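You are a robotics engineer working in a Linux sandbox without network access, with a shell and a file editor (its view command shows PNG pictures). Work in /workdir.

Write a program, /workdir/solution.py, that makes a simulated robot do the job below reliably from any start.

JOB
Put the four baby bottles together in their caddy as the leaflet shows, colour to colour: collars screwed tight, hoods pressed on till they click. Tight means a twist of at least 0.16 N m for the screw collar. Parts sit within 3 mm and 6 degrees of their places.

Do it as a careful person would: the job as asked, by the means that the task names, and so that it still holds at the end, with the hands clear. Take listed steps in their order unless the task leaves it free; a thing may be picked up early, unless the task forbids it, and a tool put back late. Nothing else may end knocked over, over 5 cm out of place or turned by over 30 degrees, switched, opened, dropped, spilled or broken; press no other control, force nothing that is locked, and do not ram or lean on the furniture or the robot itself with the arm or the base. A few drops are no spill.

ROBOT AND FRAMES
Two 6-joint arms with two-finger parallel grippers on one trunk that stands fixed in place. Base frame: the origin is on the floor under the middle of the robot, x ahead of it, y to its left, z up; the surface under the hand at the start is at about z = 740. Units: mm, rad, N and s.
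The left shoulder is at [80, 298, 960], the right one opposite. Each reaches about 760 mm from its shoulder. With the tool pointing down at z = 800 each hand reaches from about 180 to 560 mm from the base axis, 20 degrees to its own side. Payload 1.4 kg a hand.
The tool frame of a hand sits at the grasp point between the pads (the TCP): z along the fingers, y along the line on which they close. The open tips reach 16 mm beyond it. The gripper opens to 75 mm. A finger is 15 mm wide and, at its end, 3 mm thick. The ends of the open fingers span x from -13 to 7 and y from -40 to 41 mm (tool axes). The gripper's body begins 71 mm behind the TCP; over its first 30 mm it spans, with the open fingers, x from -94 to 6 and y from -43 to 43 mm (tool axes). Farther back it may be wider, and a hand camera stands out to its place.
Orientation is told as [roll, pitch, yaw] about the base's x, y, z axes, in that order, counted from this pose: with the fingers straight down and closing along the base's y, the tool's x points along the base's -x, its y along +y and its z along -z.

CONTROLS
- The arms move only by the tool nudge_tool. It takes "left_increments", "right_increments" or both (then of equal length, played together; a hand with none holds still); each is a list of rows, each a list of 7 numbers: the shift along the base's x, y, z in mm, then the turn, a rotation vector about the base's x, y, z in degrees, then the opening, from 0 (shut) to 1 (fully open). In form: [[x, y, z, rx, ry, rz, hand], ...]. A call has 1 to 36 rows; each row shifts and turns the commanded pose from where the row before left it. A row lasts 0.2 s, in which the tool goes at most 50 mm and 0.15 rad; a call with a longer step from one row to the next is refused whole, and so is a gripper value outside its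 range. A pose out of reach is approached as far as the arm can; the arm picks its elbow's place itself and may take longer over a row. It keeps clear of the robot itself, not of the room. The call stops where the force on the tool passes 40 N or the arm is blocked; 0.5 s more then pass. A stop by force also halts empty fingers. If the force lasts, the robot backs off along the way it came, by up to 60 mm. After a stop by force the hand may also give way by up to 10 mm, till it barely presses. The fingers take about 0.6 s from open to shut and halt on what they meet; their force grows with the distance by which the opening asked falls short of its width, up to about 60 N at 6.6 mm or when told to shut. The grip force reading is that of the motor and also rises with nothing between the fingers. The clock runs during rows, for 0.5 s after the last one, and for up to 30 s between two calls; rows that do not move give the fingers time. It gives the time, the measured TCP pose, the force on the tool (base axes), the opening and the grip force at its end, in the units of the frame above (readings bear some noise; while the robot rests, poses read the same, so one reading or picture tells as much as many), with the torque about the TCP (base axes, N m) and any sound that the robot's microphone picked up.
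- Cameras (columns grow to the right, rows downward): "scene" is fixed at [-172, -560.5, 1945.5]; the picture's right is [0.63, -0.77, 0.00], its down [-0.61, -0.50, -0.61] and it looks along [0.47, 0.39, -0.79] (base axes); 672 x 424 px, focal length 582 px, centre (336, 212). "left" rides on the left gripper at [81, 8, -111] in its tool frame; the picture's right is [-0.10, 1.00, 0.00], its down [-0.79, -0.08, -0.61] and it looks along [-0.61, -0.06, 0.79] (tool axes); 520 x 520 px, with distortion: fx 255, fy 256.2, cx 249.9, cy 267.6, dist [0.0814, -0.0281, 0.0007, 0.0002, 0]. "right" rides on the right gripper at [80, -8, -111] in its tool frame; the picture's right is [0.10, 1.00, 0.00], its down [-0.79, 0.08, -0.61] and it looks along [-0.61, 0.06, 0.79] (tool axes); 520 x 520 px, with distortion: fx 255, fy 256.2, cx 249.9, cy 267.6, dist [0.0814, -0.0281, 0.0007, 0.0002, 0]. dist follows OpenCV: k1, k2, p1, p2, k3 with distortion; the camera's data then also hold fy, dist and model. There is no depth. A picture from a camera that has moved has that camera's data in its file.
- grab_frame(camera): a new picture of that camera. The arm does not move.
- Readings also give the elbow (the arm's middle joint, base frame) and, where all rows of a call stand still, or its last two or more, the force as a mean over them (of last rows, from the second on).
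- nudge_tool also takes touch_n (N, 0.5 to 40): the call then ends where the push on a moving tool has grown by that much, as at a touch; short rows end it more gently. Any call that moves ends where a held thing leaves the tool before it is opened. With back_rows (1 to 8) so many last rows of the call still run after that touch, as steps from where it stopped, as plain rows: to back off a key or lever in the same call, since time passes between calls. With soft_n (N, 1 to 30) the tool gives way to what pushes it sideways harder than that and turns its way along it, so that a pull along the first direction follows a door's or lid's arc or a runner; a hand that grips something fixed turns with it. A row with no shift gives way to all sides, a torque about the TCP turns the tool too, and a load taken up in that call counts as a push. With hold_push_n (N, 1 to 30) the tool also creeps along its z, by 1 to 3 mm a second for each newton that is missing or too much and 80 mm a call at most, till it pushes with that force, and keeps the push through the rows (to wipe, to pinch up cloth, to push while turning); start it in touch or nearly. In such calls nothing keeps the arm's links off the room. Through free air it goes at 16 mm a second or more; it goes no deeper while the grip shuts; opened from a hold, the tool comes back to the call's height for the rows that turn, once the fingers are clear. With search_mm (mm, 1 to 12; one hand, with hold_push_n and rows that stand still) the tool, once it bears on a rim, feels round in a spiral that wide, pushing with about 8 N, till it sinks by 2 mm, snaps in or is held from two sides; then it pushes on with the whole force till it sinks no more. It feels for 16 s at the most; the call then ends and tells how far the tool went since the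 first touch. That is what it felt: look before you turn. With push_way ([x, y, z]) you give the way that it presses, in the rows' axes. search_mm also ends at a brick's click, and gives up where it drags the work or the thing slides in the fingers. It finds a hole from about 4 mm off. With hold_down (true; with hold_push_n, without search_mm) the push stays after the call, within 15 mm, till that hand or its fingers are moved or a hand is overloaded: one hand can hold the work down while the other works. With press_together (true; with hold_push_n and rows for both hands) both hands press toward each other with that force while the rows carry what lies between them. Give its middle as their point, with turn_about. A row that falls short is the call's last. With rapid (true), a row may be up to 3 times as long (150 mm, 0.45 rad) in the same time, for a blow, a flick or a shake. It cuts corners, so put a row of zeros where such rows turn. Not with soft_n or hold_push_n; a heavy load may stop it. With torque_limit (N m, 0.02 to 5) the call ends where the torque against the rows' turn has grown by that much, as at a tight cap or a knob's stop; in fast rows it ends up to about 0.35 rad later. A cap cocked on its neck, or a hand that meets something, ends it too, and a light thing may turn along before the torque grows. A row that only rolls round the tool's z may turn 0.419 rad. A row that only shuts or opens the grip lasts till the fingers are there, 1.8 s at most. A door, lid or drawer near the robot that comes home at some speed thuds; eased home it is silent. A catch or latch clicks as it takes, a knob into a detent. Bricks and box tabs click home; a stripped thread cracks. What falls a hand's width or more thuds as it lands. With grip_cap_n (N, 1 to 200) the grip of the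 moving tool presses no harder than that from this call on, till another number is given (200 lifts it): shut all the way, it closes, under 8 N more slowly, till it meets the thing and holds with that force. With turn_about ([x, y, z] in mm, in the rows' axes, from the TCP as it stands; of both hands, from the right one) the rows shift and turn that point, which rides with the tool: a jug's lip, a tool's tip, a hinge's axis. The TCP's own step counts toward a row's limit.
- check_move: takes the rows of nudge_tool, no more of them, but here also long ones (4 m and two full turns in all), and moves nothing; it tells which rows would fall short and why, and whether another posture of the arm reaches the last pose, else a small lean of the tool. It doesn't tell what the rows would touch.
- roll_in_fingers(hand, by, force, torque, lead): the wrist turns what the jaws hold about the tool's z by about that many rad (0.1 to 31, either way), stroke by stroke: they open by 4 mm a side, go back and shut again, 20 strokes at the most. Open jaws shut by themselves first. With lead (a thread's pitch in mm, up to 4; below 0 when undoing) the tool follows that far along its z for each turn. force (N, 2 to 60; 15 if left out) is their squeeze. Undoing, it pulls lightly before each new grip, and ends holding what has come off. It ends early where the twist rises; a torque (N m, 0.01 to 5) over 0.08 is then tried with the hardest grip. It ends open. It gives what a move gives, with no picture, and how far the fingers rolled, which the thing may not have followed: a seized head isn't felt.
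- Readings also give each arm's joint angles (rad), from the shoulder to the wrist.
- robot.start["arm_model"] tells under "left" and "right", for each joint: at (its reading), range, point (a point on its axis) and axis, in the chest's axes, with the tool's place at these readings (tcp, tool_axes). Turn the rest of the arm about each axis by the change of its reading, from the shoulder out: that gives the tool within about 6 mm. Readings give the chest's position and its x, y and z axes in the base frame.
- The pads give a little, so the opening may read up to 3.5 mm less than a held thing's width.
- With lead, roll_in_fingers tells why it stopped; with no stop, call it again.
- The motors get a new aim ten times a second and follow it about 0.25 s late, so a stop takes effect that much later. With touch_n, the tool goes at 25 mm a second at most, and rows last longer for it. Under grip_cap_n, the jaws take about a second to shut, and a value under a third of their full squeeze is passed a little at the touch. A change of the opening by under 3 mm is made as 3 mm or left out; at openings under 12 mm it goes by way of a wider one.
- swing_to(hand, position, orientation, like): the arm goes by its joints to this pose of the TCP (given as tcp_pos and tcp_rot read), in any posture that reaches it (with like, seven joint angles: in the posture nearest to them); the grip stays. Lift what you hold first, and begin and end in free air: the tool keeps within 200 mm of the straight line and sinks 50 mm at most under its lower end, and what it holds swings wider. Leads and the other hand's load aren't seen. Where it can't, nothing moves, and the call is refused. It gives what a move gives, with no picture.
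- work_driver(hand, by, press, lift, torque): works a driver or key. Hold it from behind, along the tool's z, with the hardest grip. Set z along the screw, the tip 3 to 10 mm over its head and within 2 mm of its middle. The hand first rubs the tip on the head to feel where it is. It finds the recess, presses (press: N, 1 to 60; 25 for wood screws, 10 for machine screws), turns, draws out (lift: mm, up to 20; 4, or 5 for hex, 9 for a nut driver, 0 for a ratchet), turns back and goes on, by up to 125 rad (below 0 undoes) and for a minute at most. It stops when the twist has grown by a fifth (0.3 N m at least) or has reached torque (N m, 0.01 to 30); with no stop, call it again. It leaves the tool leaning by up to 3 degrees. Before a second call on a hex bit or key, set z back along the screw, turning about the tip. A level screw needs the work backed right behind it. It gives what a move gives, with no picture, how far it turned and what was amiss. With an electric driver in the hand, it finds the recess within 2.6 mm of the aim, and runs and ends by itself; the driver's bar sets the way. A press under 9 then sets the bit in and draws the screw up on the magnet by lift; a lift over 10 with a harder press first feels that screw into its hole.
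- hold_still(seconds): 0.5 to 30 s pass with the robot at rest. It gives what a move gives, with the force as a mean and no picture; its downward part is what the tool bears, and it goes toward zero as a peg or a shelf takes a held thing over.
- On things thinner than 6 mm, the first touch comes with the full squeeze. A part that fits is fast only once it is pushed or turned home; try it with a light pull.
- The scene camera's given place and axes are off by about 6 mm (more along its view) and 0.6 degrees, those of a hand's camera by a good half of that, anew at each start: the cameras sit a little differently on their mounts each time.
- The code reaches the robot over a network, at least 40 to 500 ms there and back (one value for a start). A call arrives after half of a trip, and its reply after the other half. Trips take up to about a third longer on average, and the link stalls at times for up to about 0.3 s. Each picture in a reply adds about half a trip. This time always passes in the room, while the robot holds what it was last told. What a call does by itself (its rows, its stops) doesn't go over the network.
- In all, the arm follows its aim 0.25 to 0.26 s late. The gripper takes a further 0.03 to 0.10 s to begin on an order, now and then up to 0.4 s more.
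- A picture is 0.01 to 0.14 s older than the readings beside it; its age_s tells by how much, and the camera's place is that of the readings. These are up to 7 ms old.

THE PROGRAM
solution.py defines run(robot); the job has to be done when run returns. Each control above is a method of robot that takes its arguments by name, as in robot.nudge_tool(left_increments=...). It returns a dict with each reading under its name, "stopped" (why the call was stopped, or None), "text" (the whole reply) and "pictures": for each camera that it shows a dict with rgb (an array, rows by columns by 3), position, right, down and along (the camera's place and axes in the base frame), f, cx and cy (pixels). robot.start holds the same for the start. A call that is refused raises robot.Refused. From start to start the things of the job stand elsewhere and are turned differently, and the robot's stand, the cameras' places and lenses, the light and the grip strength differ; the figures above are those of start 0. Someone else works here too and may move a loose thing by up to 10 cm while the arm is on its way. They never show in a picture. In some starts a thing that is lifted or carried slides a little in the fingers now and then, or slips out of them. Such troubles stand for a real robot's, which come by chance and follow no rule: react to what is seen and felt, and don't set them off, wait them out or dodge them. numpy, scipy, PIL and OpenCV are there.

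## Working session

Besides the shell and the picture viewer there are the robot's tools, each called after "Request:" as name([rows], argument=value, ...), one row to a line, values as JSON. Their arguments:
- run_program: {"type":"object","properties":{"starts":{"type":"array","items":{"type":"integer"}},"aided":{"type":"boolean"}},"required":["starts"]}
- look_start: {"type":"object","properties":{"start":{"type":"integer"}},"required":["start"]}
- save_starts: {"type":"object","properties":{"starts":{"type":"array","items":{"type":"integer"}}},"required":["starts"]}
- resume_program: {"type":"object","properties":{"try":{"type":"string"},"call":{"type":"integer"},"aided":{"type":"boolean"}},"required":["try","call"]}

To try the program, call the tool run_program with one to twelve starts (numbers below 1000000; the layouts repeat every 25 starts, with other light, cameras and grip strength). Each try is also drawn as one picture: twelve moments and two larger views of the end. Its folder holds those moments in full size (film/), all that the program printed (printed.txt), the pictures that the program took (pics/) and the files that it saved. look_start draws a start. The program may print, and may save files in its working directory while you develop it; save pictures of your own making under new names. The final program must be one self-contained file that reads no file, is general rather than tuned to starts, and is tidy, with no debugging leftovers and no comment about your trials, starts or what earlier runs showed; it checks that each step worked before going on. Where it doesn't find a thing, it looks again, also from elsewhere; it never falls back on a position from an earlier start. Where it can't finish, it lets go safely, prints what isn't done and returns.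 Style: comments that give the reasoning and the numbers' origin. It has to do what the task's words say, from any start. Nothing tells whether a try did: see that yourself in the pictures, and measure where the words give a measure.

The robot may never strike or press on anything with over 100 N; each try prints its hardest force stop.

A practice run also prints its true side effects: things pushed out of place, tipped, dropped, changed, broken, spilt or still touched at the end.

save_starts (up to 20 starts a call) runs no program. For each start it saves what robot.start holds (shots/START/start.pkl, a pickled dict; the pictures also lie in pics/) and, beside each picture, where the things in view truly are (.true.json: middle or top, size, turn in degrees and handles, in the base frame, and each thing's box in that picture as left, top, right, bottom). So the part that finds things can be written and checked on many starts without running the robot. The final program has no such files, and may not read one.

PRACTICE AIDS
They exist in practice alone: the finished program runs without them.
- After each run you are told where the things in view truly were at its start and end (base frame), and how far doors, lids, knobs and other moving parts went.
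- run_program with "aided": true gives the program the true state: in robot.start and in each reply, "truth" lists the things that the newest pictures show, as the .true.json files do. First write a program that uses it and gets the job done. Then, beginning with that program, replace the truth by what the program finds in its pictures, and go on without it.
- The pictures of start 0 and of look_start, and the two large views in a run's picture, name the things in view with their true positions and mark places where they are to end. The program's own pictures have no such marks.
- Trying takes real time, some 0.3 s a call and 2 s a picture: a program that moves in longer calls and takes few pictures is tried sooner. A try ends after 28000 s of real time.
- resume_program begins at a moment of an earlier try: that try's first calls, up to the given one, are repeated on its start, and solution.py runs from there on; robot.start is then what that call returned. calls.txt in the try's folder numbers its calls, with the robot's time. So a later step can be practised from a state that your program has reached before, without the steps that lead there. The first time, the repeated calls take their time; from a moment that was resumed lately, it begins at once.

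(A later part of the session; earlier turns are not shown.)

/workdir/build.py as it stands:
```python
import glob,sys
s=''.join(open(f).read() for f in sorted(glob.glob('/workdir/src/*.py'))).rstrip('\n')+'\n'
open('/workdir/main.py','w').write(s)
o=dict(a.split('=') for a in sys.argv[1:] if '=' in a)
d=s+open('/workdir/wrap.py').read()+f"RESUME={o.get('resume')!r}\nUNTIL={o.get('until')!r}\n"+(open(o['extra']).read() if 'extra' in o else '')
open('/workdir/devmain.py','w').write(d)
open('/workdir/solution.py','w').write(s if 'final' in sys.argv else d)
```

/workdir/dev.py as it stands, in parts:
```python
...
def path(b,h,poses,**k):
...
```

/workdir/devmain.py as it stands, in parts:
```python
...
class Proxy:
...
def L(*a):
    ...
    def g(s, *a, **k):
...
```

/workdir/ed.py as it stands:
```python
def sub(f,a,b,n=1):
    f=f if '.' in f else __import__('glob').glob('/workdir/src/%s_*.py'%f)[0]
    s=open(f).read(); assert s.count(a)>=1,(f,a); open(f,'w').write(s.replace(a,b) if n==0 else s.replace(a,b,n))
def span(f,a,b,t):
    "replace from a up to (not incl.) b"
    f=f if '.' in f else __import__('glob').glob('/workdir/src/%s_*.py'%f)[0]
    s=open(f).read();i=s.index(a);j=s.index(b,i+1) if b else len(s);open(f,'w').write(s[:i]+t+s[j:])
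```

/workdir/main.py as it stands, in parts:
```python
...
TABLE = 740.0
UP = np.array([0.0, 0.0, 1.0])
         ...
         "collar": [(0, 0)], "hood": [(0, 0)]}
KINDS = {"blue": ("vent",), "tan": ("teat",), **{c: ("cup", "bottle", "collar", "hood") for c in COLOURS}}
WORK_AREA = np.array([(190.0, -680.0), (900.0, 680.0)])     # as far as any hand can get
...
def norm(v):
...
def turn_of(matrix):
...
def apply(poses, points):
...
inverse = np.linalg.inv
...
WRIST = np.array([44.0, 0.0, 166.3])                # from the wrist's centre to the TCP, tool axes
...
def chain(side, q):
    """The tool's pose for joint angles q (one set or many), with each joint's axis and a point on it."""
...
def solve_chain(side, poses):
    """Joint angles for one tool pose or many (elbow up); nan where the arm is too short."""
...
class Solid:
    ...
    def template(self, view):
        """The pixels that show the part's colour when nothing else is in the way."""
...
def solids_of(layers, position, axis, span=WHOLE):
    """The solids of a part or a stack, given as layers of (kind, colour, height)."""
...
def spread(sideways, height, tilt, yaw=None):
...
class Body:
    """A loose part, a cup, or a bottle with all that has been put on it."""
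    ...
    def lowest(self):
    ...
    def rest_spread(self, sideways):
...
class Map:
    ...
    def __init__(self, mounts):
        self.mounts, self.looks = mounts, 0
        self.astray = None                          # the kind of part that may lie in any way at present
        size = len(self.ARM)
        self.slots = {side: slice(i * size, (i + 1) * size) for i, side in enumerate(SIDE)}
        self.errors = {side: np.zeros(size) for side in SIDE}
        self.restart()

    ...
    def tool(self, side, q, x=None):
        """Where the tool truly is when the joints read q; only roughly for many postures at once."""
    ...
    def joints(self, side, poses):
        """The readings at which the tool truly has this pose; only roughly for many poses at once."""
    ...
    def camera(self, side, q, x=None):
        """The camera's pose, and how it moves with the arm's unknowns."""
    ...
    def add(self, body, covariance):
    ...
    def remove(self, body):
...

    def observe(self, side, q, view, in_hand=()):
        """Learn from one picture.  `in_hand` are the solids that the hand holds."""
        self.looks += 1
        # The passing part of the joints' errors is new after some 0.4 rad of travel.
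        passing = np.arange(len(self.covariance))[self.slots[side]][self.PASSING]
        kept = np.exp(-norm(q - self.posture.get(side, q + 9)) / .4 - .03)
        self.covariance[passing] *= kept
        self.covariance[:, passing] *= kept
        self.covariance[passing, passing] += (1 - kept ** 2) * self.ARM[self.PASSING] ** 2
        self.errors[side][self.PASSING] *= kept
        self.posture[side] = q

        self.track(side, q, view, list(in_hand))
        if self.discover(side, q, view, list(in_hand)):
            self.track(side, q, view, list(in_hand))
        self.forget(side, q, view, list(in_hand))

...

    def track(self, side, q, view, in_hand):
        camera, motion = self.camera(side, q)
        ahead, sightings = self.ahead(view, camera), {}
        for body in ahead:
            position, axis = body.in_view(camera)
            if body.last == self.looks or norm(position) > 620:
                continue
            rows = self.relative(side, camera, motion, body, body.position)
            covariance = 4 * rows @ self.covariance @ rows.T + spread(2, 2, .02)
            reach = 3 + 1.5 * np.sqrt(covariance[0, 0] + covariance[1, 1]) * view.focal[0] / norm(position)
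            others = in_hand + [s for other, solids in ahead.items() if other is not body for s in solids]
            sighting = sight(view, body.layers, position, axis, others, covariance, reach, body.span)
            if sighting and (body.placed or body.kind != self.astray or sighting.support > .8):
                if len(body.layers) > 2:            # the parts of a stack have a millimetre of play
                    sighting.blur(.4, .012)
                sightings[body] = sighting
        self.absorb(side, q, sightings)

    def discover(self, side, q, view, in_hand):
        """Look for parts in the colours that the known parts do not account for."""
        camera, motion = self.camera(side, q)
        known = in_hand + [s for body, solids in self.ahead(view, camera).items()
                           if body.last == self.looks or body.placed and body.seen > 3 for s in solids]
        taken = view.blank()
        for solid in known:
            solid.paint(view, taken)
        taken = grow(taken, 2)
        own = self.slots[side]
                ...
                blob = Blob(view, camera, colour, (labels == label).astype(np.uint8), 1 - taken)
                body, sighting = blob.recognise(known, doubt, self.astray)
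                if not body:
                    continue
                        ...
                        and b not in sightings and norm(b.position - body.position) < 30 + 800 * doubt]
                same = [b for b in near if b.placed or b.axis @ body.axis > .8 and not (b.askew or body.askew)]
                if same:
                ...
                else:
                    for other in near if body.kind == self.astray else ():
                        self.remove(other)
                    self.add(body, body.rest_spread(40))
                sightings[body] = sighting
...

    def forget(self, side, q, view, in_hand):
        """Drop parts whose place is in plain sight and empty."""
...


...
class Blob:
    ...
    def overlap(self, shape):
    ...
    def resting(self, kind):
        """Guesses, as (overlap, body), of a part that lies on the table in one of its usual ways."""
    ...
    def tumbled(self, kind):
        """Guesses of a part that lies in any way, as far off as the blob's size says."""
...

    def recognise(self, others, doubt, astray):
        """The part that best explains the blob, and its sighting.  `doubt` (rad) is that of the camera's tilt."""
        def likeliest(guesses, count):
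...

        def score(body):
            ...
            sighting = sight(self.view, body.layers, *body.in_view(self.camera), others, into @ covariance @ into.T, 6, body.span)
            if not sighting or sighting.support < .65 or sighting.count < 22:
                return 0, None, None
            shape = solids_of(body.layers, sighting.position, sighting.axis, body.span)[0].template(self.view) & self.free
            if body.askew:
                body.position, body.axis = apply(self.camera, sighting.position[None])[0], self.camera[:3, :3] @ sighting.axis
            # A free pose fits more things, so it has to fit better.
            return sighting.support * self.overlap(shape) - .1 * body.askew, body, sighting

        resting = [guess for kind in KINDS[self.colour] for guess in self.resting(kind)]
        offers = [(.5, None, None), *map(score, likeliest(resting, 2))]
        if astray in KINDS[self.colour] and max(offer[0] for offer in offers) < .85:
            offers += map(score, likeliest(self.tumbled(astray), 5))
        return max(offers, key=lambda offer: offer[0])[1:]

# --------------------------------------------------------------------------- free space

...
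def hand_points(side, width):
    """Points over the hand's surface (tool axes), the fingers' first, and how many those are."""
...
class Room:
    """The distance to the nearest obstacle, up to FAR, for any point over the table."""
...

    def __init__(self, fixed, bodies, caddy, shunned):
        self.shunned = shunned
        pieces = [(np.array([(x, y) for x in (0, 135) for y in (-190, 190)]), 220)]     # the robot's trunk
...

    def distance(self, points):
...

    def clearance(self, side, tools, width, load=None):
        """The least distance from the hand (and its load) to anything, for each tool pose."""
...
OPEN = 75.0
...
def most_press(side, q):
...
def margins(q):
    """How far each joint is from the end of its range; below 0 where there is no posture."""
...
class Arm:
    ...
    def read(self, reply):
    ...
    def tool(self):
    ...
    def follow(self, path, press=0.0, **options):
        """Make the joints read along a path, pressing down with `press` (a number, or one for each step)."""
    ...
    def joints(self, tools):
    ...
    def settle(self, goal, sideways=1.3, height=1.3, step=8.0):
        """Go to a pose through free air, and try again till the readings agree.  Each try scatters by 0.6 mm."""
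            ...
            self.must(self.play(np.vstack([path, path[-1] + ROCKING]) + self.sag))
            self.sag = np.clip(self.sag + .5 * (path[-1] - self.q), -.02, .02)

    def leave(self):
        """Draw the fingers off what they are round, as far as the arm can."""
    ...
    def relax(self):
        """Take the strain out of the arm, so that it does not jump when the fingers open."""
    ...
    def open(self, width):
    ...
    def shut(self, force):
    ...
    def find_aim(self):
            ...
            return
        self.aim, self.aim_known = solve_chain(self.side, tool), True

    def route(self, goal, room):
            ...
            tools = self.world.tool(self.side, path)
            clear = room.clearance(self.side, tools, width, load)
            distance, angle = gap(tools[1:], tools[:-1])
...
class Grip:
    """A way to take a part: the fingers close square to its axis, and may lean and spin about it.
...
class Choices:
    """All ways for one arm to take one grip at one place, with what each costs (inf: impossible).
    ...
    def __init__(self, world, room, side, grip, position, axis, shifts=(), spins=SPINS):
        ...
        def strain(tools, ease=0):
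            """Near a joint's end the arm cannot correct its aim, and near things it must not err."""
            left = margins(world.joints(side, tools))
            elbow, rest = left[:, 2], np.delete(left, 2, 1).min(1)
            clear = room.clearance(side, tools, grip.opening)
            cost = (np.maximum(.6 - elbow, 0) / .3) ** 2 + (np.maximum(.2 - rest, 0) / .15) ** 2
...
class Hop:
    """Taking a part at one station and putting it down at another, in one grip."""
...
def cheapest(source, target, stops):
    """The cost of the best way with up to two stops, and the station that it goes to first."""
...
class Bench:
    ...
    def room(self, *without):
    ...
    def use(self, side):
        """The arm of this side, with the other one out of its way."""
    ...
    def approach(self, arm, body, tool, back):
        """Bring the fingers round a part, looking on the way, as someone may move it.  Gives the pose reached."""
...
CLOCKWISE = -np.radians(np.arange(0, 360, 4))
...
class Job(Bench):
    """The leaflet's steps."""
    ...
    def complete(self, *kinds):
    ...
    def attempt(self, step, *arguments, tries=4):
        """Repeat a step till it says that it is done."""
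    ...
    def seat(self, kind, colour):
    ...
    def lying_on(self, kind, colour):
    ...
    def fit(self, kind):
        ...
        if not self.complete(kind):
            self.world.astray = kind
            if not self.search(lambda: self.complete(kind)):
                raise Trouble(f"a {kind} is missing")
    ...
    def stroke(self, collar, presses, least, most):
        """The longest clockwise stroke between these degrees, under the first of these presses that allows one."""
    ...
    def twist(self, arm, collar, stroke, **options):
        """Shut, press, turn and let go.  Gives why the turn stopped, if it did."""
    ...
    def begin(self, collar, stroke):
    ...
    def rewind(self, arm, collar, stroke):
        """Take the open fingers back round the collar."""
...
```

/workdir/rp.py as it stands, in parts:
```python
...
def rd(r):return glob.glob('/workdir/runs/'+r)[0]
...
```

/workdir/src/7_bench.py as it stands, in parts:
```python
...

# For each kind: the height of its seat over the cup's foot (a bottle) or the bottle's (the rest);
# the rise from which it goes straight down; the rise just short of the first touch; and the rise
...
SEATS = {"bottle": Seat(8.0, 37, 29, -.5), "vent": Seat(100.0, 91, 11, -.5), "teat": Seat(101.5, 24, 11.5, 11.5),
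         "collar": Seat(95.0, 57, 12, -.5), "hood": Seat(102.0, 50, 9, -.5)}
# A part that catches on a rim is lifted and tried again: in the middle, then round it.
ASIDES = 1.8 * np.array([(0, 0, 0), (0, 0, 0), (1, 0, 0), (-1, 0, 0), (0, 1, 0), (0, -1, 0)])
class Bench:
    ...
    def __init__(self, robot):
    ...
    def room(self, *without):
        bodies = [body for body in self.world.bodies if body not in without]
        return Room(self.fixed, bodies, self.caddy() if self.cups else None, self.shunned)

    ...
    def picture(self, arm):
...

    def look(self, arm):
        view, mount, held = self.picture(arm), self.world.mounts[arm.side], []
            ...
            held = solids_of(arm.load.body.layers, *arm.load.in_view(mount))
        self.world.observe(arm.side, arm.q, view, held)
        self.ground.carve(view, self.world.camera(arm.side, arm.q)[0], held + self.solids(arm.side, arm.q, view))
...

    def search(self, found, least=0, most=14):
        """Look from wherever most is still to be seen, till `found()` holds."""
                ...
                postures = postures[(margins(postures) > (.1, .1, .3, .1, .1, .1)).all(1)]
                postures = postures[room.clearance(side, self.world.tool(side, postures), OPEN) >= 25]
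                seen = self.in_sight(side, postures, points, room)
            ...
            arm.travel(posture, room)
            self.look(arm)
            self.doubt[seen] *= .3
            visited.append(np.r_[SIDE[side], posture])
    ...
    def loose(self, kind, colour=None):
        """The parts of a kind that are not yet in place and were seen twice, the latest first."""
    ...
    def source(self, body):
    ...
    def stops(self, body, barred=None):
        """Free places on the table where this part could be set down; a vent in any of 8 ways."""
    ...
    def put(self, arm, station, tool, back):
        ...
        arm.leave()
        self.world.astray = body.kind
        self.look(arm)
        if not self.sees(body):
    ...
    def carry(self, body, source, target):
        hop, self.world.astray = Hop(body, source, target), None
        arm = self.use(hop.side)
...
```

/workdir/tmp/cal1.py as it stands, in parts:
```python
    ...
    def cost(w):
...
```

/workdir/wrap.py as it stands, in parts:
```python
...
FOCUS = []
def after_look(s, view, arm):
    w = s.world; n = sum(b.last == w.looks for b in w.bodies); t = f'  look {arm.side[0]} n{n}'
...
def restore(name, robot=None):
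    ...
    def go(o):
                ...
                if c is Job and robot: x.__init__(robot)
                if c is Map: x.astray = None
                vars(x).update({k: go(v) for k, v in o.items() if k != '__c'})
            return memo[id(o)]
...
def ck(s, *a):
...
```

View /workdir/tmp/a.png

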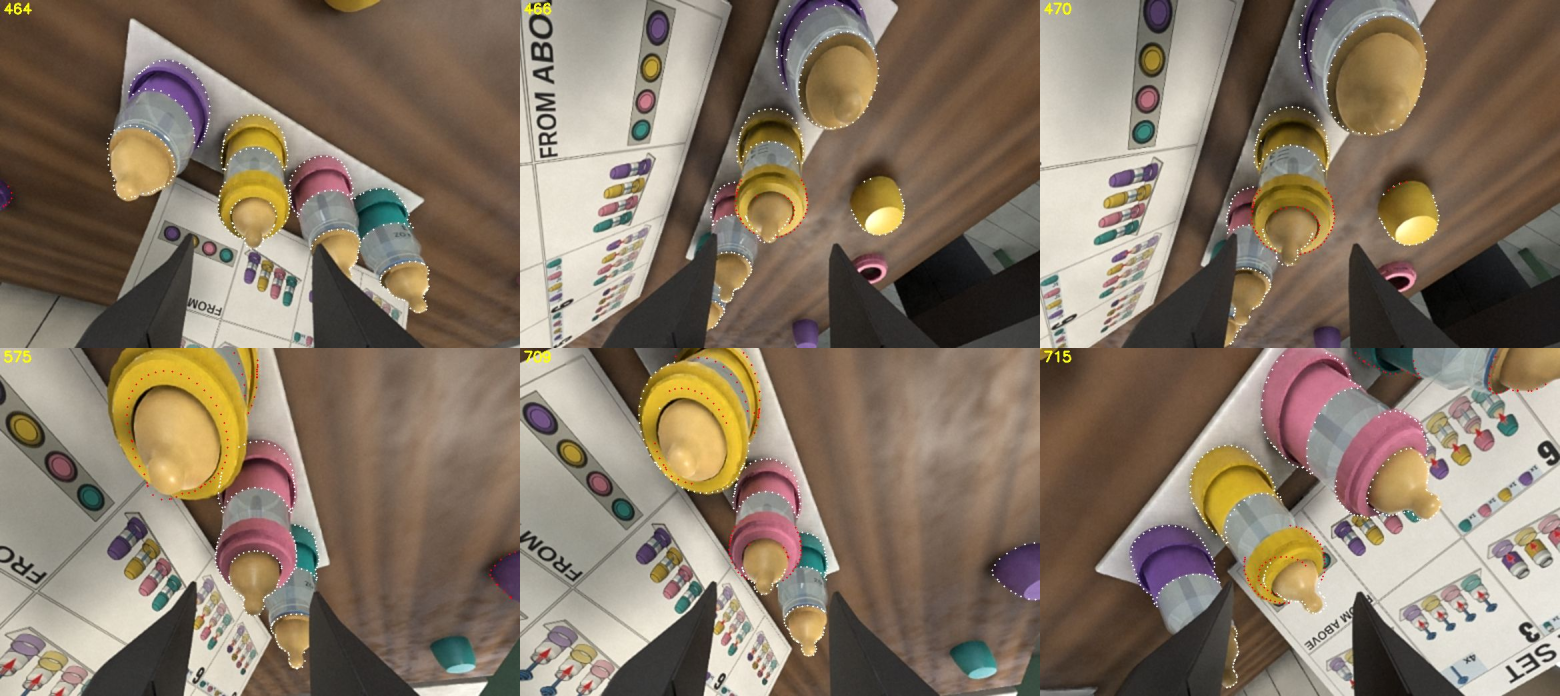

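```bash
cd /workdir && cat > tmp/t.py <<'E'
from rp import *
np.set_printoptions(precision=0)
A=[eval(l) for l in open(rd('040_start12')+'/a.txt')]
for a in A:
  if 420<a[0]<440:
        q,aim,sag=np.array(a[4]),np.array(a[3]),np.array(a[5])
        t,u=chain('right',q)[0],chain('right',aim)[0]
        print(a[0],a[2],'q',q*100,'aim-q',(aim-q)*1e3,'tcp',t[:3,3],'cam',apply(t,np.array([[80,0,-110.]]))[0],'cart',u[:3,3]-t[:3,3],turn_of(u[:3,:3]@t[:3,:3].T)*1e3)
E
./py tmp/t.py; sed -n '/^42[3-9] /p;/^43[0-3] /p' runs/040_start12/calls.txt | head -12
```

```text
421 1 q [ 54.  57. 150.  54. 158.   3.] aim-q [  7.  -1.  10. -12.   5.   8.] tcp [480. -49. 886.] cam [ 372. -110.  941.] cart [-1.  2. -2.] [ 2. -3. -2.]
422 1 q [ 54.  57. 150.  54. 158.   3.] aim-q [ 7. -1. 10. -9.  7.  6.] tcp [481. -48. 886.] cam [ 372. -110.  941.] cart [-2.  2. -2.] [-2. -2. -2.]
423 8 q [ 54.  44. 146.  71. 158.   3.] aim-q [ 7. -1.  0. -7.  5.  8.] tcp [462. -60. 946.] cam [ 354. -121. 1000.] cart [0. 3. 1.] [ 4. -7. -2.]
425 13 q [ 26.   1. 248.  44. 161.  14.] aim-q [  9.  17.   6. -15.   4.  11.] tcp [ 279. -242.  821.] cam [ 178. -252.  912.] cart [-2.  2. -5.] [-3.  7. -2.]
427 11 q [ 26.  12. 251.  30. 161.  14.] aim-q [11.  8.  3. -6.  2.  8.] tcp [ 283. -240.  793.] cam [ 182. -251.  884.] cart [-2.  2. -2.] [-2.  4.  3.]
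429 11 q [ 26.  25. 253.  16. 161.  14.] aim-q [ 10.   8.   6. -12.  -1.  11.] tcp [ 287. -239.  764.] cam [ 186. -250.  855.] cart [-2.  2. -2.] [ 3.  2. -1.]
431 9 q [ 26.  28. 252.  15. 160.  13.] aim-q [ 17. -10.  12. -18.  12.  22.] tcp [ 285. -239.  758.] cam [ 187. -251.  851.] cart [0. 3. 0.] [ -3. -17.  -7.]
432 8 q [ 26.  28. 252.  15. 160.  14.] aim-q [ 17. -15.  15. -19.  15.  21.] tcp [ 286. -238.  759.] cam [ 187. -250.  851.] cart [0. 3. 1.] [ -4. -22.  -6.]
433 8 q [ 26.  27. 253.  15. 160.  14.] aim-q [ 18. -10.  13. -22.  16.  21.] tcp [ 286. -238.  760.] cam [ 186. -249.  852.] cart [1. 3. 0.] [ -5. -22.  -6.]
434 1 q [ 26.  27. 253.  15. 160.  14.] aim-q [ 20. -10.  13. -22.  16.  24.] tcp [ 286. -238.  760.] cam [ 186. -250.  852.] cart [1. 3. 0.] [ -5. -22.  -7.]
435 4 q [ 26.  19. 250.  25. 160.  14.] aim-q [ 20. -16.   9. -16.  16.  23.] tcp [ 287. -238.  781.] cam [ 187. -250.  872.] cart [2. 4. 2.] [ -4. -26.  -6.]
437 19 q [ 39.  74. 101. 119. 157.   1.] aim-q [  8. -11.  22. -27.   9.   7.] tcp [ 480. -125.  926.] cam [ 387. -163. 1017.] cart [ 1.  3. -1.] [ -0. -18.  -1.]
439 8 q [ 39.  75. 101. 118. 157.   0.] aim-q [  8. -28.  43. -41.  11.  14.] tcp [ 480. -126.  921.] cam [ 388. -163. 1014.] cart [0. 2. 1.] [  3. -27.  -9.]
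423 733.2 s nudge_tool
424 733.6 s grab_frame
425 738.6 s nudge_tool
426 739.0 s grab_frame
427 742.4 s nudge_tool
428 742.8 s grab_frame
429 746.2 s nudge_tool
430 746.6 s grab_frame
431 749.5 s nudge_tool
432 752.0 s nudge_tool
433 754.5 s nudge_tool
```

```bash
cd /workdir && cat > tmp/e.py <<'E'
import sys;sys.path.insert(0,'/workdir')
from ed import *
import re
# seats move up to the things
s=open('src/7_bench.py').read()
seats=s[s.index('# For each kind: the height of its seat'):s.index('# A part that catches')]
sub('7',seats,'')
sub('1','KINDS = {"blue"',seats+'KINDS = {"blue"')
# keep-out on the readings
sub('4','''    def __init__(self, fixed, bodies, caddy, shunned):
        self.shunned = shunned''','''    def __init__(self, world, fixed, bodies, caddy, shunned):
        self.world, self.shunned = world, shunned''')
span('4','    def clearance(',None,'''    def clearance(self, side, postures, width, load=None):
        """The least distance from the hand (and its load) to anything, in each posture."""
        points, fingers = hand_points(side, width)
        points = apply(self.world.tool(side, postures), points if load is None else np.vstack([points, load]))
        height = points[..., 2] - TABLE
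        height[..., :fingers] *= 4                  # the fingers have to work 3 mm over the table
        least = np.minimum(self.distance(points), height).min(-1)
        # The robot keeps five balls round the hand out of a box round its stand (fitted to check_move's
        # answers).  It goes by its aim, which lies up to 9 mm from the readings.
        core = apply(chain(side, postures)[0], np.array([(0, 0, 0), (-44, 0, -85), (-90, 0, -85), (80, 0, -110), -WRIST]))
        barred = norm(np.maximum(abs(core) - (165, 406, 848), 0)) < np.add((15, 75, 46, 18, 40), 9)
        return np.where(barred.any(-1), -1, least)
''')
sub('7','Room(self.fixed,','Room(self.world, self.fixed,')
sub('7','room.clearance(side, self.world.tool(side, postures), OPEN)','room.clearance(side, postures, OPEN)')
sub('5','room.clearance(self.side, tools, width, load)','room.clearance(self.side, path, width, load)')
sub('6','''            left = margins(world.joints(side, tools))
''','''            postures = world.joints(side, tools)
            left = margins(postures)
''')
sub('6','room.clearance(side, tools, grip.opening)','room.clearance(side, np.nan_to_num(postures), grip.opening)')
sub('5','''            self.sag = np.clip(self.sag + .5 * (path[-1] - self.q), -.02, .02)
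''','''            sag = self.sag + .5 * (path[-1] - self.q)
            self.sag = np.clip(sag, -.02, .02)
            if (sag != self.sag).any():             # more than any sag: the aim is not where it was thought to be
                self.aim, self.aim_known = self.aim - (sag - self.sag), False
''')
sub('5','self.aim, self.aim_known = solve_chain(self.side, tool), True','self.aim, self.aim_known, self.sag = solve_chain(self.side, tool), True, np.zeros(6)')
# astray as an argument
sub('3','''        self.astray = None                          # the kind of part that may lie in any way at present
''','')
sub('3','''    def observe(self, side, q, view, in_hand=()):
        """Learn from one picture.  `in_hand` are the solids that the hand holds."""''','''    def observe(self, side, q, view, in_hand=(), astray=None):
        """Learn from one picture.  `in_hand` are the solids in the hand; parts of the kind `astray` may lie anyhow."""''')
sub('3','''        self.track(side, q, view, list(in_hand))
        if self.discover(side, q, view, list(in_hand)):''','''        self.track(side, q, view, list(in_hand), astray)
        if self.discover(side, q, view, list(in_hand), astray) or astray:''')
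sub('3','def track(self, side, q, view, in_hand):','def track(self, side, q, view, in_hand, astray=None):')
sub('3','body.kind != self.astray or','body.kind != astray or')
sub('3','def discover(self, side, q, view, in_hand):','def discover(self, side, q, view, in_hand, astray):')
sub('3','''                body, sighting = blob.recognise(known, doubt, self.astray)
''','''                body, sighting = blob.recognise(known, doubt, astray, self.expected(astray, colour))
''')
sub('3','''                same = [b for b in near if b.placed or b.axis @ body.axis > .8 and not (b.askew or body.askew)]''',
'''                same = [b for b in near if b is body or b.axis @ body.axis > .8 and not (b.askew or body.askew)]''')
sub('3','if body.kind == self.astray else ():\n                        self.remove(other)','if body.kind == astray else ():\n                        if not other.placed:\n                            self.remove(other)')
sub('3','self.add(body, body.rest_spread(40))','self.add(body, body.rest_spread(40) + spread(0, 2, .02) * (body.lowest() > TABLE + 20))')
sub('3','''    def forget(self''','''    def expected(self, kind, colour):
        """Where a part of this kind is likeliest: where it was last known, or level on a seat."""
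        if kind not in KINDS[colour]:
            return []
        bases = [b for b in self.bodies if b.placed and (b.kind == "cup") == (kind == "bottle")
                 and all(layer[0] != kind for layer in b.layers)]
        return ([b for b in self.bodies if (b.kind, b.colour) == (kind, colour) and not b.placed and b.last < self.looks]
                + [Body(kind, colour, base.position + SEATS[kind].height * UP, UP) for base in bases])

    def forget(self''')
sub('3','def recognise(self, others, doubt, astray):','def recognise(self, others, doubt, astray, expected):')
span('3','            if not sighting or sighting.support < .65','        return max(offers','''            if not sighting or sighting.support < .65 or sighting.count < 22:
                return 0, None, None
            shape = solids_of(body.layers, sighting.position, sighting.axis, body.span)[0].template(self.view)
            fit = sighting.support * self.overlap(shape & self.free)
            if body.askew and not body.slot:        # a free pose fits many things, so it has to fit better, and whole
                body.position, body.axis = apply(self.camera, sighting.position[None])[0], self.camera[:3, :3] @ sighting.axis
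                fit = (fit - .12) * (sighting.count > 35 and not (shape[[0, -1]].any() or shape[:, [0, -1]].any()))
            return fit, body, sighting

        guesses = [guess for kind in KINDS[self.colour] for guess in self.resting(kind)]
        offers = [(.5, None, None), *map(score, likeliest(guesses, 2))]
        offers += map(score, likeliest([(self.overlap(self.shape(body)), body) for body in expected], 2))
        if astray in KINDS[self.colour] and max(offer[0] for offer in offers) < .8:
            offers += map(score, likeliest(self.tumbled(astray), 5))
''')
sub('7','def look(self, arm):','def look(self, arm, astray=None):')
sub('7','self.world.observe(arm.side, arm.q, view, held)','self.world.observe(arm.side, arm.q, view, held, astray)')
sub('7','''        self.world.astray = body.kind
        self.look(arm)''','''        self.look(arm, body.kind)''')
sub('7','hop, self.world.astray = Hop(body, source, target), None','hop = Hop(body, source, target)')
sub('7','def search(self, found, least=0, most=14):','def search(self, found, astray=None, least=0, most=14):')
sub('7','''            self.look(arm)
            self.doubt[seen]''','''            self.look(arm, astray)
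            self.doubt[seen]''')
sub('8','            self.world.astray = kind\n','')
sub('8','self.search(lambda: self.complete(kind)):','self.search(lambda: self.complete(kind), kind):')
sub('wrap.py',"\n                if c is Map: x.astray = None","")
sub('wrap.py',"def after_look(s, view, arm):","def after_look(s, view, arm, astray=None):")
E
python3 tmp/e.py && cat > tmp/x2.py <<'E'
def experiment(s):
    s.attempt(s.fit,'teat')
    body=s.loose('collar','teal')[0]
    while not s.lying_on('collar','teal'):
        body=s.loose('collar','teal')[0];src=s.source(body);seat=s.seat('collar','teal')
        s.carry(body,src,cheapest(src,seat,s.stops(body))[1])
    collar=s.lying_on('collar','teal')[0]
    st=s.stroke(collar,(8,),36,180);arm=s.begin(collar,st)
    for i in range(int(620/st.degrees)+1):
        s.twist(arm,collar,st);s.rewind(arm,collar,st)
    arm.leave();s.look(arm);ck(s,'down')
    raise KeyboardInterrupt
Job.work=experiment
E
python3 build.py resume=039_start12:401 extra=tmp/x2.py
```

```text
(no output)
```

Request:
resume_program(try="039_start12", call=401, aided=true)

```text
start 12: the program ran to its end; ended at 984 s after 121 calls; force stops 0; side effects: none; picture: runs/041_start12/film.png
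truly, at the start (base frame, mm): bottle caddy middle [482.0, -90.0, 756.0], turned -90.0 degrees; baby bottle middle [360.0, -39.0, 790.0], turned -79.0 degrees; vent tube middle [544.0, -555.0, 753.0], turned -76.0 degrees; teat middle [272.0, -315.0, 760.0], turned -85.0 degrees; baby bottle middle [355.0, 74.0, 790.0], turned -128.0 degrees; vent tube middle [456.0, -559.0, 753.0], turned -66.0 degrees; teat middle [541.0, -379.0, 760.0], turned 64.0 degrees; baby bottle middle [674.0, 293.0, 790.0], turned 121.0 degrees; vent tube middle [341.0, -315.0, 753.0], turned 74.0 degrees; teat middle [398.0, -237.0, 760.0], turned 39.0 degrees; baby bottle middle [402.0, 231.0, 790.0], turned 36.0 degrees; vent tube middle [267.0, -540.0, 753.0], turned -174.0 degrees; teat middle [593.0, -269.0, 760.0], turned 96.0 degrees; screw collar middle [253.0, -389.0, 749.0], turned -17.0 degrees; bottle hood middle [292.0, 360.0, 764.0], turned -180.0 degrees; screw collar middle [261.0, -33.0, 749.0], turned 122.0 degrees
truly, at the end (base frame, mm): bottle caddy middle [482.0, -90.0, 756.0], turned -90.0 degrees; baby bottle middle [481.0, 32.0, 798.0], turned 58.0 degrees; teat middle [483.0, -212.0, 870.0], turned -57.0 degrees; baby bottle middle [483.0, -48.0, 798.0], turned -150.0 degrees; vent tube middle [483.0, -48.0, 816.0], turned 57.0 degrees; teat middle [484.0, -129.0, 870.0], turned 90.0 degrees; baby bottle middle [483.0, -130.0, 798.0], turned 61.0 degrees; vent tube middle [481.0, 31.0, 816.0], turned -101.0 degrees; teat middle [481.0, 31.0, 870.0], turned -154.0 degrees; baby bottle middle [483.0, -213.0, 798.0], turned -8.0 degrees; teat middle [483.0, -48.0, 870.0], turned 103.0 degrees; screw collar middle [481.0, 32.0, 847.0], turned -57.0 degrees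; bottle hood middle [292.0, 360.0, 764.0], turned -180.0 degrees; screw collar middle [261.0, -33.0, 749.0], turned 122.0 degrees; bottle hood middle [453.0, 353.0, 764.0], turned -81.0 degrees; screw collar middle [291.0, -237.0, 749.0], turned 111.0 degrees
END calls 522 clock 983 real 171 wait 164
```

```bash
cd /workdir && cat > tmp/x3.py <<'E'
def experiment(s):
    arm=s.use('right')
    # 1: swing test on the bare yellow bottle
    b=s.cups['yellow'];G=Grip(67,(0,12),70,51.5,60)
    c=Choices(s.world,s.room(b),'right',G,b.position,UP,spins=CLOCKWISE)
    mp=np.where(np.isfinite(c.cost),np.nan_to_num(most_press('right',c.q)),0)
    sp=(np.arange(90)[:,None]+np.arange(9))%90
    sc=np.minimum(mp[:,sp].min(2),28)-c.cost[:,sp].max(2);le,f=np.unravel_index(sc.argmax(),sc.shape);L('score',sc.max(),le)
    arm.opening=70
    def tools():return G.tools(b.position,UP,CLOCKWISE[sp[f]])[le]
    s.approach(arm,b,tools()[4],c.back[le,sp[f][4]])
    for N,lo,hi in ((8,.04,.3),(16,.12,.44),(24,.2,.6)):
        for i in range(5):
            lim=(lo+hi)/2
            T=tools();arm.settle(T[4],step=4);arm.shut(60)
            path=arm.joints(T@inverse(T[4])@arm.tool)
            arm.follow([arm.q]*4,np.linspace(0,N,5)[1:])
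            arm.follow(path[3::-1],N);m0=P.last['right_moment'][2]
            stop=arm.follow(path[1:],N,torque_limit=lim)
            L('SWING N',N,'lim',round(lim,3),'stop' if stop else 'none','Mz',m0,P.last['right_moment'][2],'Fz',P.last['right_force'][2],'w',arm.width,'z',arm.tool[2,3].round(1))
            if stop:lo=lim
            else:
                hi=lim;arm.follow([arm.q]*3,np.linspace(N,0,4)[1:]);arm.relax()
            arm.open(70)
    arm.leave();s.look(arm)
    # 2: collar angle against press
    collar=s.lying_on('collar','teal')[0]
    def ang(tag):
        t=P.truth;g=lambda n:min((x for x in t if x['name']==n),key=lambda x:norm(np.array(x['centre'][:2])-(481,32)))
        a,b=g('screw collar'),g('baby bottle');L('ANGLE',tag,(b['yaw']-a['yaw'])%360,a['centre'],b['yaw'])
    st=s.stroke(collar,(26,24,22,20),36,48);arm=s.begin(collar,st);top=st.press;ang('start')
    for N in (12,16,20,top,top):
        st.press=N;s.twist(arm,collar,st);s.rewind(arm,collar,st);ang(N)
    for lim in (.12,.15,.18,.21):
        stop=s.twist(arm,collar,st,torque_limit=lim);s.rewind(arm,collar,st);ang((lim,bool(stop)))
    arm.leave();ck(s,'end')
    raise KeyboardInterrupt
Job.work=experiment
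E
python3 build.py resume=041_start12:522 extra=tmp/x3.py
```

```text
(no output)
```

Request:
resume_program(try="041_start12", call=522, aided=true)

```text
start 12: the program ran to its end; ended at 1471 s after 236 calls; force stops 0; side effects: none; picture: runs/042_start12/film.png
truly, at the start (base frame, mm): bottle caddy middle [482.0, -90.0, 756.0], turned -90.0 degrees; baby bottle middle [360.0, -39.0, 790.0], turned -79.0 degrees; vent tube middle [544.0, -555.0, 753.0], turned -76.0 degrees; teat middle [272.0, -315.0, 760.0], turned -85.0 degrees; baby bottle middle [355.0, 74.0, 790.0], turned -128.0 degrees; vent tube middle [456.0, -559.0, 753.0], turned -66.0 degrees; teat middle [541.0, -379.0, 760.0], turned 64.0 degrees; baby bottle middle [674.0, 293.0, 790.0], turned 121.0 degrees; vent tube middle [341.0, -315.0, 753.0], turned 74.0 degrees; teat middle [398.0, -237.0, 760.0], turned 39.0 degrees; baby bottle middle [402.0, 231.0, 790.0], turned 36.0 degrees; vent tube middle [267.0, -540.0, 753.0], turned -174.0 degrees; teat middle [593.0, -269.0, 760.0], turned 96.0 degrees; screw collar middle [253.0, -389.0, 749.0], turned -17.0 degrees; bottle hood middle [292.0, 360.0, 764.0], turned -180.0 degrees; screw collar middle [261.0, -33.0, 749.0], turned 122.0 degrees
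truly, at the end (base frame, mm): bottle caddy middle [482.0, -90.0, 756.0], turned -90.0 degrees; baby bottle middle [484.0, 32.0, 798.0], turned 136.0 degrees; teat middle [483.0, -212.0, 870.0], turned -57.0 degrees; baby bottle middle [483.0, -48.0, 798.0], turned -150.0 degrees; vent tube middle [483.0, -48.0, 816.0], turned 57.0 degrees; teat middle [482.0, -132.0, 870.0], turned -26.0 degrees; baby bottle middle [483.0, -132.0, 798.0], turned -54.0 degrees; vent tube middle [483.0, 33.0, 816.0], turned -20.0 degrees; teat middle [483.0, 33.0, 870.0], turned -75.0 degrees; baby bottle middle [483.0, -213.0, 798.0], turned -8.0 degrees; vent tube middle [482.0, -132.0, 816.0], turned -48.0 degrees; teat middle [483.0, -48.0, 870.0], turned 102.0 degrees; screw collar middle [484.0, 32.0, 846.0], turned 6.0 degrees; bottle hood middle [292.0, 360.0, 764.0], turned -180.0 degrees; screw collar middle [261.0, -33.0, 749.0], turned 122.0 degrees; bottle hood middle [453.0, 353.0, 764.0], turned -81.0 degrees
END calls 758 clock 1470 real 338 wait 333
```

```bash
cd /workdir && W=150 ./lg 042_start12 522 999 "SWING|ANGLE|TROUBLE|stroke|score|Error|line " | cut -d' ' -f2,4-;  W=150 ./lg 042_start12 640 999 "press.* (1[0-9]|[2-9]) F" | awk '$6>4' | cut -d' ' -f2,4-
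```

```text
524 score 27.458129464224744 2
536 SWING N 8 lim 0.17 none Mz -0.09 0.13 Fz 7.4 w 52.8 z 832.7
546 SWING N 8 lim 0.105 none Mz -0.16 0.01 Fz 5.9 w 51.2 z 831.2
554 SWING N 8 lim 0.072 stop Mz -0.08 -0.01 Fz 0.5 w 52.8 z 832.6
563 SWING N 8 lim 0.089 stop Mz -0.07 -0.03 Fz -0.3 w 51.8 z 833.5
571 SWING N 8 lim 0.097 stop Mz -0.08 0.03 Fz 1.1 w 52.5 z 832.0
579 SWING N 16 lim 0.28 none Mz -0.1 0.2 Fz 14.1 w 51.8 z 830.2
587 SWING N 16 lim 0.2 none Mz -0.21 0.13 Fz 15.5 w 52.1 z 831.5
595 SWING N 16 lim 0.16 none Mz -0.14 0.18 Fz 12.6 w 52.1 z 830.2
603 SWING N 16 lim 0.14 stop Mz -0.12 0.01 Fz 0.0 w 52.1 z 831.8
610 SWING N 16 lim 0.15 stop Mz -0.08 -0.03 Fz -0.5 w 52.8 z 831.7
619 SWING N 24 lim 0.4 none Mz -0.27 0.16 Fz 22.6 w 52.1 z 828.1
627 SWING N 24 lim 0.3 none Mz -0.14 0.18 Fz 22.6 w 52.5 z 828.4
635 SWING N 24 lim 0.25 none Mz -0.04 0.24 Fz 22.5 w 52.1 z 828.4
643 SWING N 24 lim 0.225 none Mz -0.22 0.16 Fz 22.6 w 52.1 z 828.9
651 SWING N 24 lim 0.213 stop Mz -0.15 -0.06 Fz 1.9 w 52.8 z 833.3
654 stroke left lean 18.0 deg 48 N 24
664 ANGLE start 116.0 [481.0, 32.0, 847.0] 58.0
672 ANGLE 12 118.0 [483.0, 32.0, 847.0] 13.0
685 ANGLE 16 123.0 [482.0, 33.0, 846.0] -30.0
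696 ANGLE 20 126.0 [483.0, 33.0, 846.0] -74.0
709 ANGLE 24 127.0 [483.0, 32.0, 846.0] -120.0
719 ANGLE 24 130.0 [483.0, 34.0, 846.0] -165.0
727 ANGLE (0.12, True) 129.0 [484.0, 32.0, 846.0] -167.0
737 ANGLE (0.15, True) 129.0 [483.0, 32.0, 846.0] -169.0
747 ANGLE (0.18, True) 129.0 [484.0, 32.0, 846.0] -177.0
757 ANGLE (0.21, False) 130.0 [484.0, 32.0, 846.0] 136.0
641 press 24.0 4 F [2.0, 0.8, 21.8] M [-0.05, -0.05, 0.01] tcp [487.2 -131.9 828.5] w 52.1
642 press 24 4 F [-2.5, 0.6, 22.2] M [-0.12, -0.32, -0.22] tcp [487.4 -132.5 828.4] w 52.1
643 press 24 8 F [1.3, -0.1, 22.6] M [-0.05, 0.1, 0.16] tcp [488.8 -133.3 828.9] w 52.1
644 press 16.0 3 F [9.4, 3.2, 0.4] M [0.01, 0.09, 0.08] tcp [490.4 -132. 833.8] w 52.1
649 press 24.0 4 F [0.1, 0.5, 22.7] M [-0.03, -0.05, 0.06] tcp [487.4 -131.2 828.7] w 52.8
650 press 24 4 F [-2.6, -1.5, 23.3] M [0.09, -0.27, -0.15] tcp [488.5 -130.4 829.1] w 52.8
651 press 24 8 F [3.0, 1.6, 1.9] M [-0.04, 0.06, -0.06] tcp [491.3 -131.8 833.3] w 52.8
666 press 12.0 4 F [1.2, -1.4, 12.7] M [-0.03, -0.1, 0.03] tcp [482.9 31.2 856.6] w 53.5
667 press 12 12 F [3.0, -3.3, 11.8] M [-0.07, -0.06, 0.18] tcp [487.4 34.8 856.7] w 53.5
668 press 8.0 3 F [-2.5, 1.3, 0.1] M [-0.01, -0.03, 0.02] tcp [487.6 34.5 857.6] w 53.5
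679 press 16.0 4 F [-3.0, 2.4, 13.0] M [-0.14, -0.22, 0.03] tcp [485.1 33. 852.6] w 52.8
680 press 16 12 F [-2.5, 0.9, 13.8] M [-0.08, -0.02, 0.13] tcp [485.3 35.7 852.4] w 52.8
681 press 10.666666666666668 3 F [-7.7, 3.3, 0.3] M [-0.01, -0.06, 0.05] tcp [485.2 34.9 855.5] w 52.8
690 press 20.0 4 F [-4.2, 2.9, 16.9] M [-0.16, -0.11, -0.06] tcp [483.2 33.2 856.4] w 53.8
691 press 20 12 F [-4.3, 2.5, 18.2] M [-0.23, -0.09, 0.2] tcp [486.2 36.6 856.3] w 53.8
692 press 13.333333333333332 3 F [-8.8, 5.1, 0.6] M [-0.04, -0.04, 0.05] tcp [487.6 35.7 859.7] w 53.8
703 press 24.0 4 F [-4.1, 1.7, 21.5] M [-0.16, -0.08, -0.05] tcp [483.5 34.7 856.3] w 52.1
704 press 24 12 F [-0.8, -0.9, 24.6] M [0.01, -0.09, 0.18] tcp [484.7 40.7 854.4] w 52.1
705 press 16.0 3 F [2.2, -0.4, 1.7] M [0.03, 0.04, 0.04] tcp [486.5 36.8 859.5] w 52.1
713 press 24.0 4 F [-4.3, 3.0, 22.4] M [-0.33, -0.22, -0.07] tcp [484.5 32.6 855.7] w 53.8
714 press 24 12 F [-2.7, 0.4, 23.0] M [-0.17, -0.07, 0.19] tcp [485.1 37.7 854.4] w 53.8
715 press 16.0 3 F [1.0, -0.1, 1.5] M [-0.03, 0.03, -0.02] tcp [487. 36.3 859.4] w 53.8
723 press 24.0 4 F [-3.3, 2.8, 22.2] M [-0.2, -0.24, -0.02] tcp [484.9 36.5 854.1] w 53.1
724 press 24 12 F [-0.8, 0.8, 0.9] M [-0.01, -0.08, -0.04] tcp [487.4 35.2 857.6] w 52.8
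733 press 24.0 4 F [-4.4, 1.6, 22.8] M [-0.18, -0.27, 0.07] tcp [484.3 35.6 852.7] w 53.1
734 press 24 12 F [-0.1, -1.0, 0.4] M [-0.05, -0.05, -0.06] tcp [485.8 34.5 856.1] w 53.1
743 press 24.0 4 F [1.2, -0.6, 22.4] M [-0.12, -0.09, -0.01] tcp [483.7 34.4 853.7] w 53.5
744 press 24 12 F [3.6, -3.5, 0.8] M [0.02, -0.03, -0.01] tcp [487.5 35.7 858.1] w 53.5
751 press 24.0 4 F [-2.6, 2.3, 21.6] M [-0.11, -0.12, 0.02] tcp [484.5 34.8 855.] w 53.8
752 press 24 12 F [-0.7, 0.1, 22.8] M [-0.17, -0.08, 0.2] tcp [484.9 38.4 853.4] w 53.8
753 press 16.0 3 F [-9.5, 4.6, 0.4] M [-0.09, -0.06, 0.06] tcp [488.3 37.7 857.7] w 53.8
```

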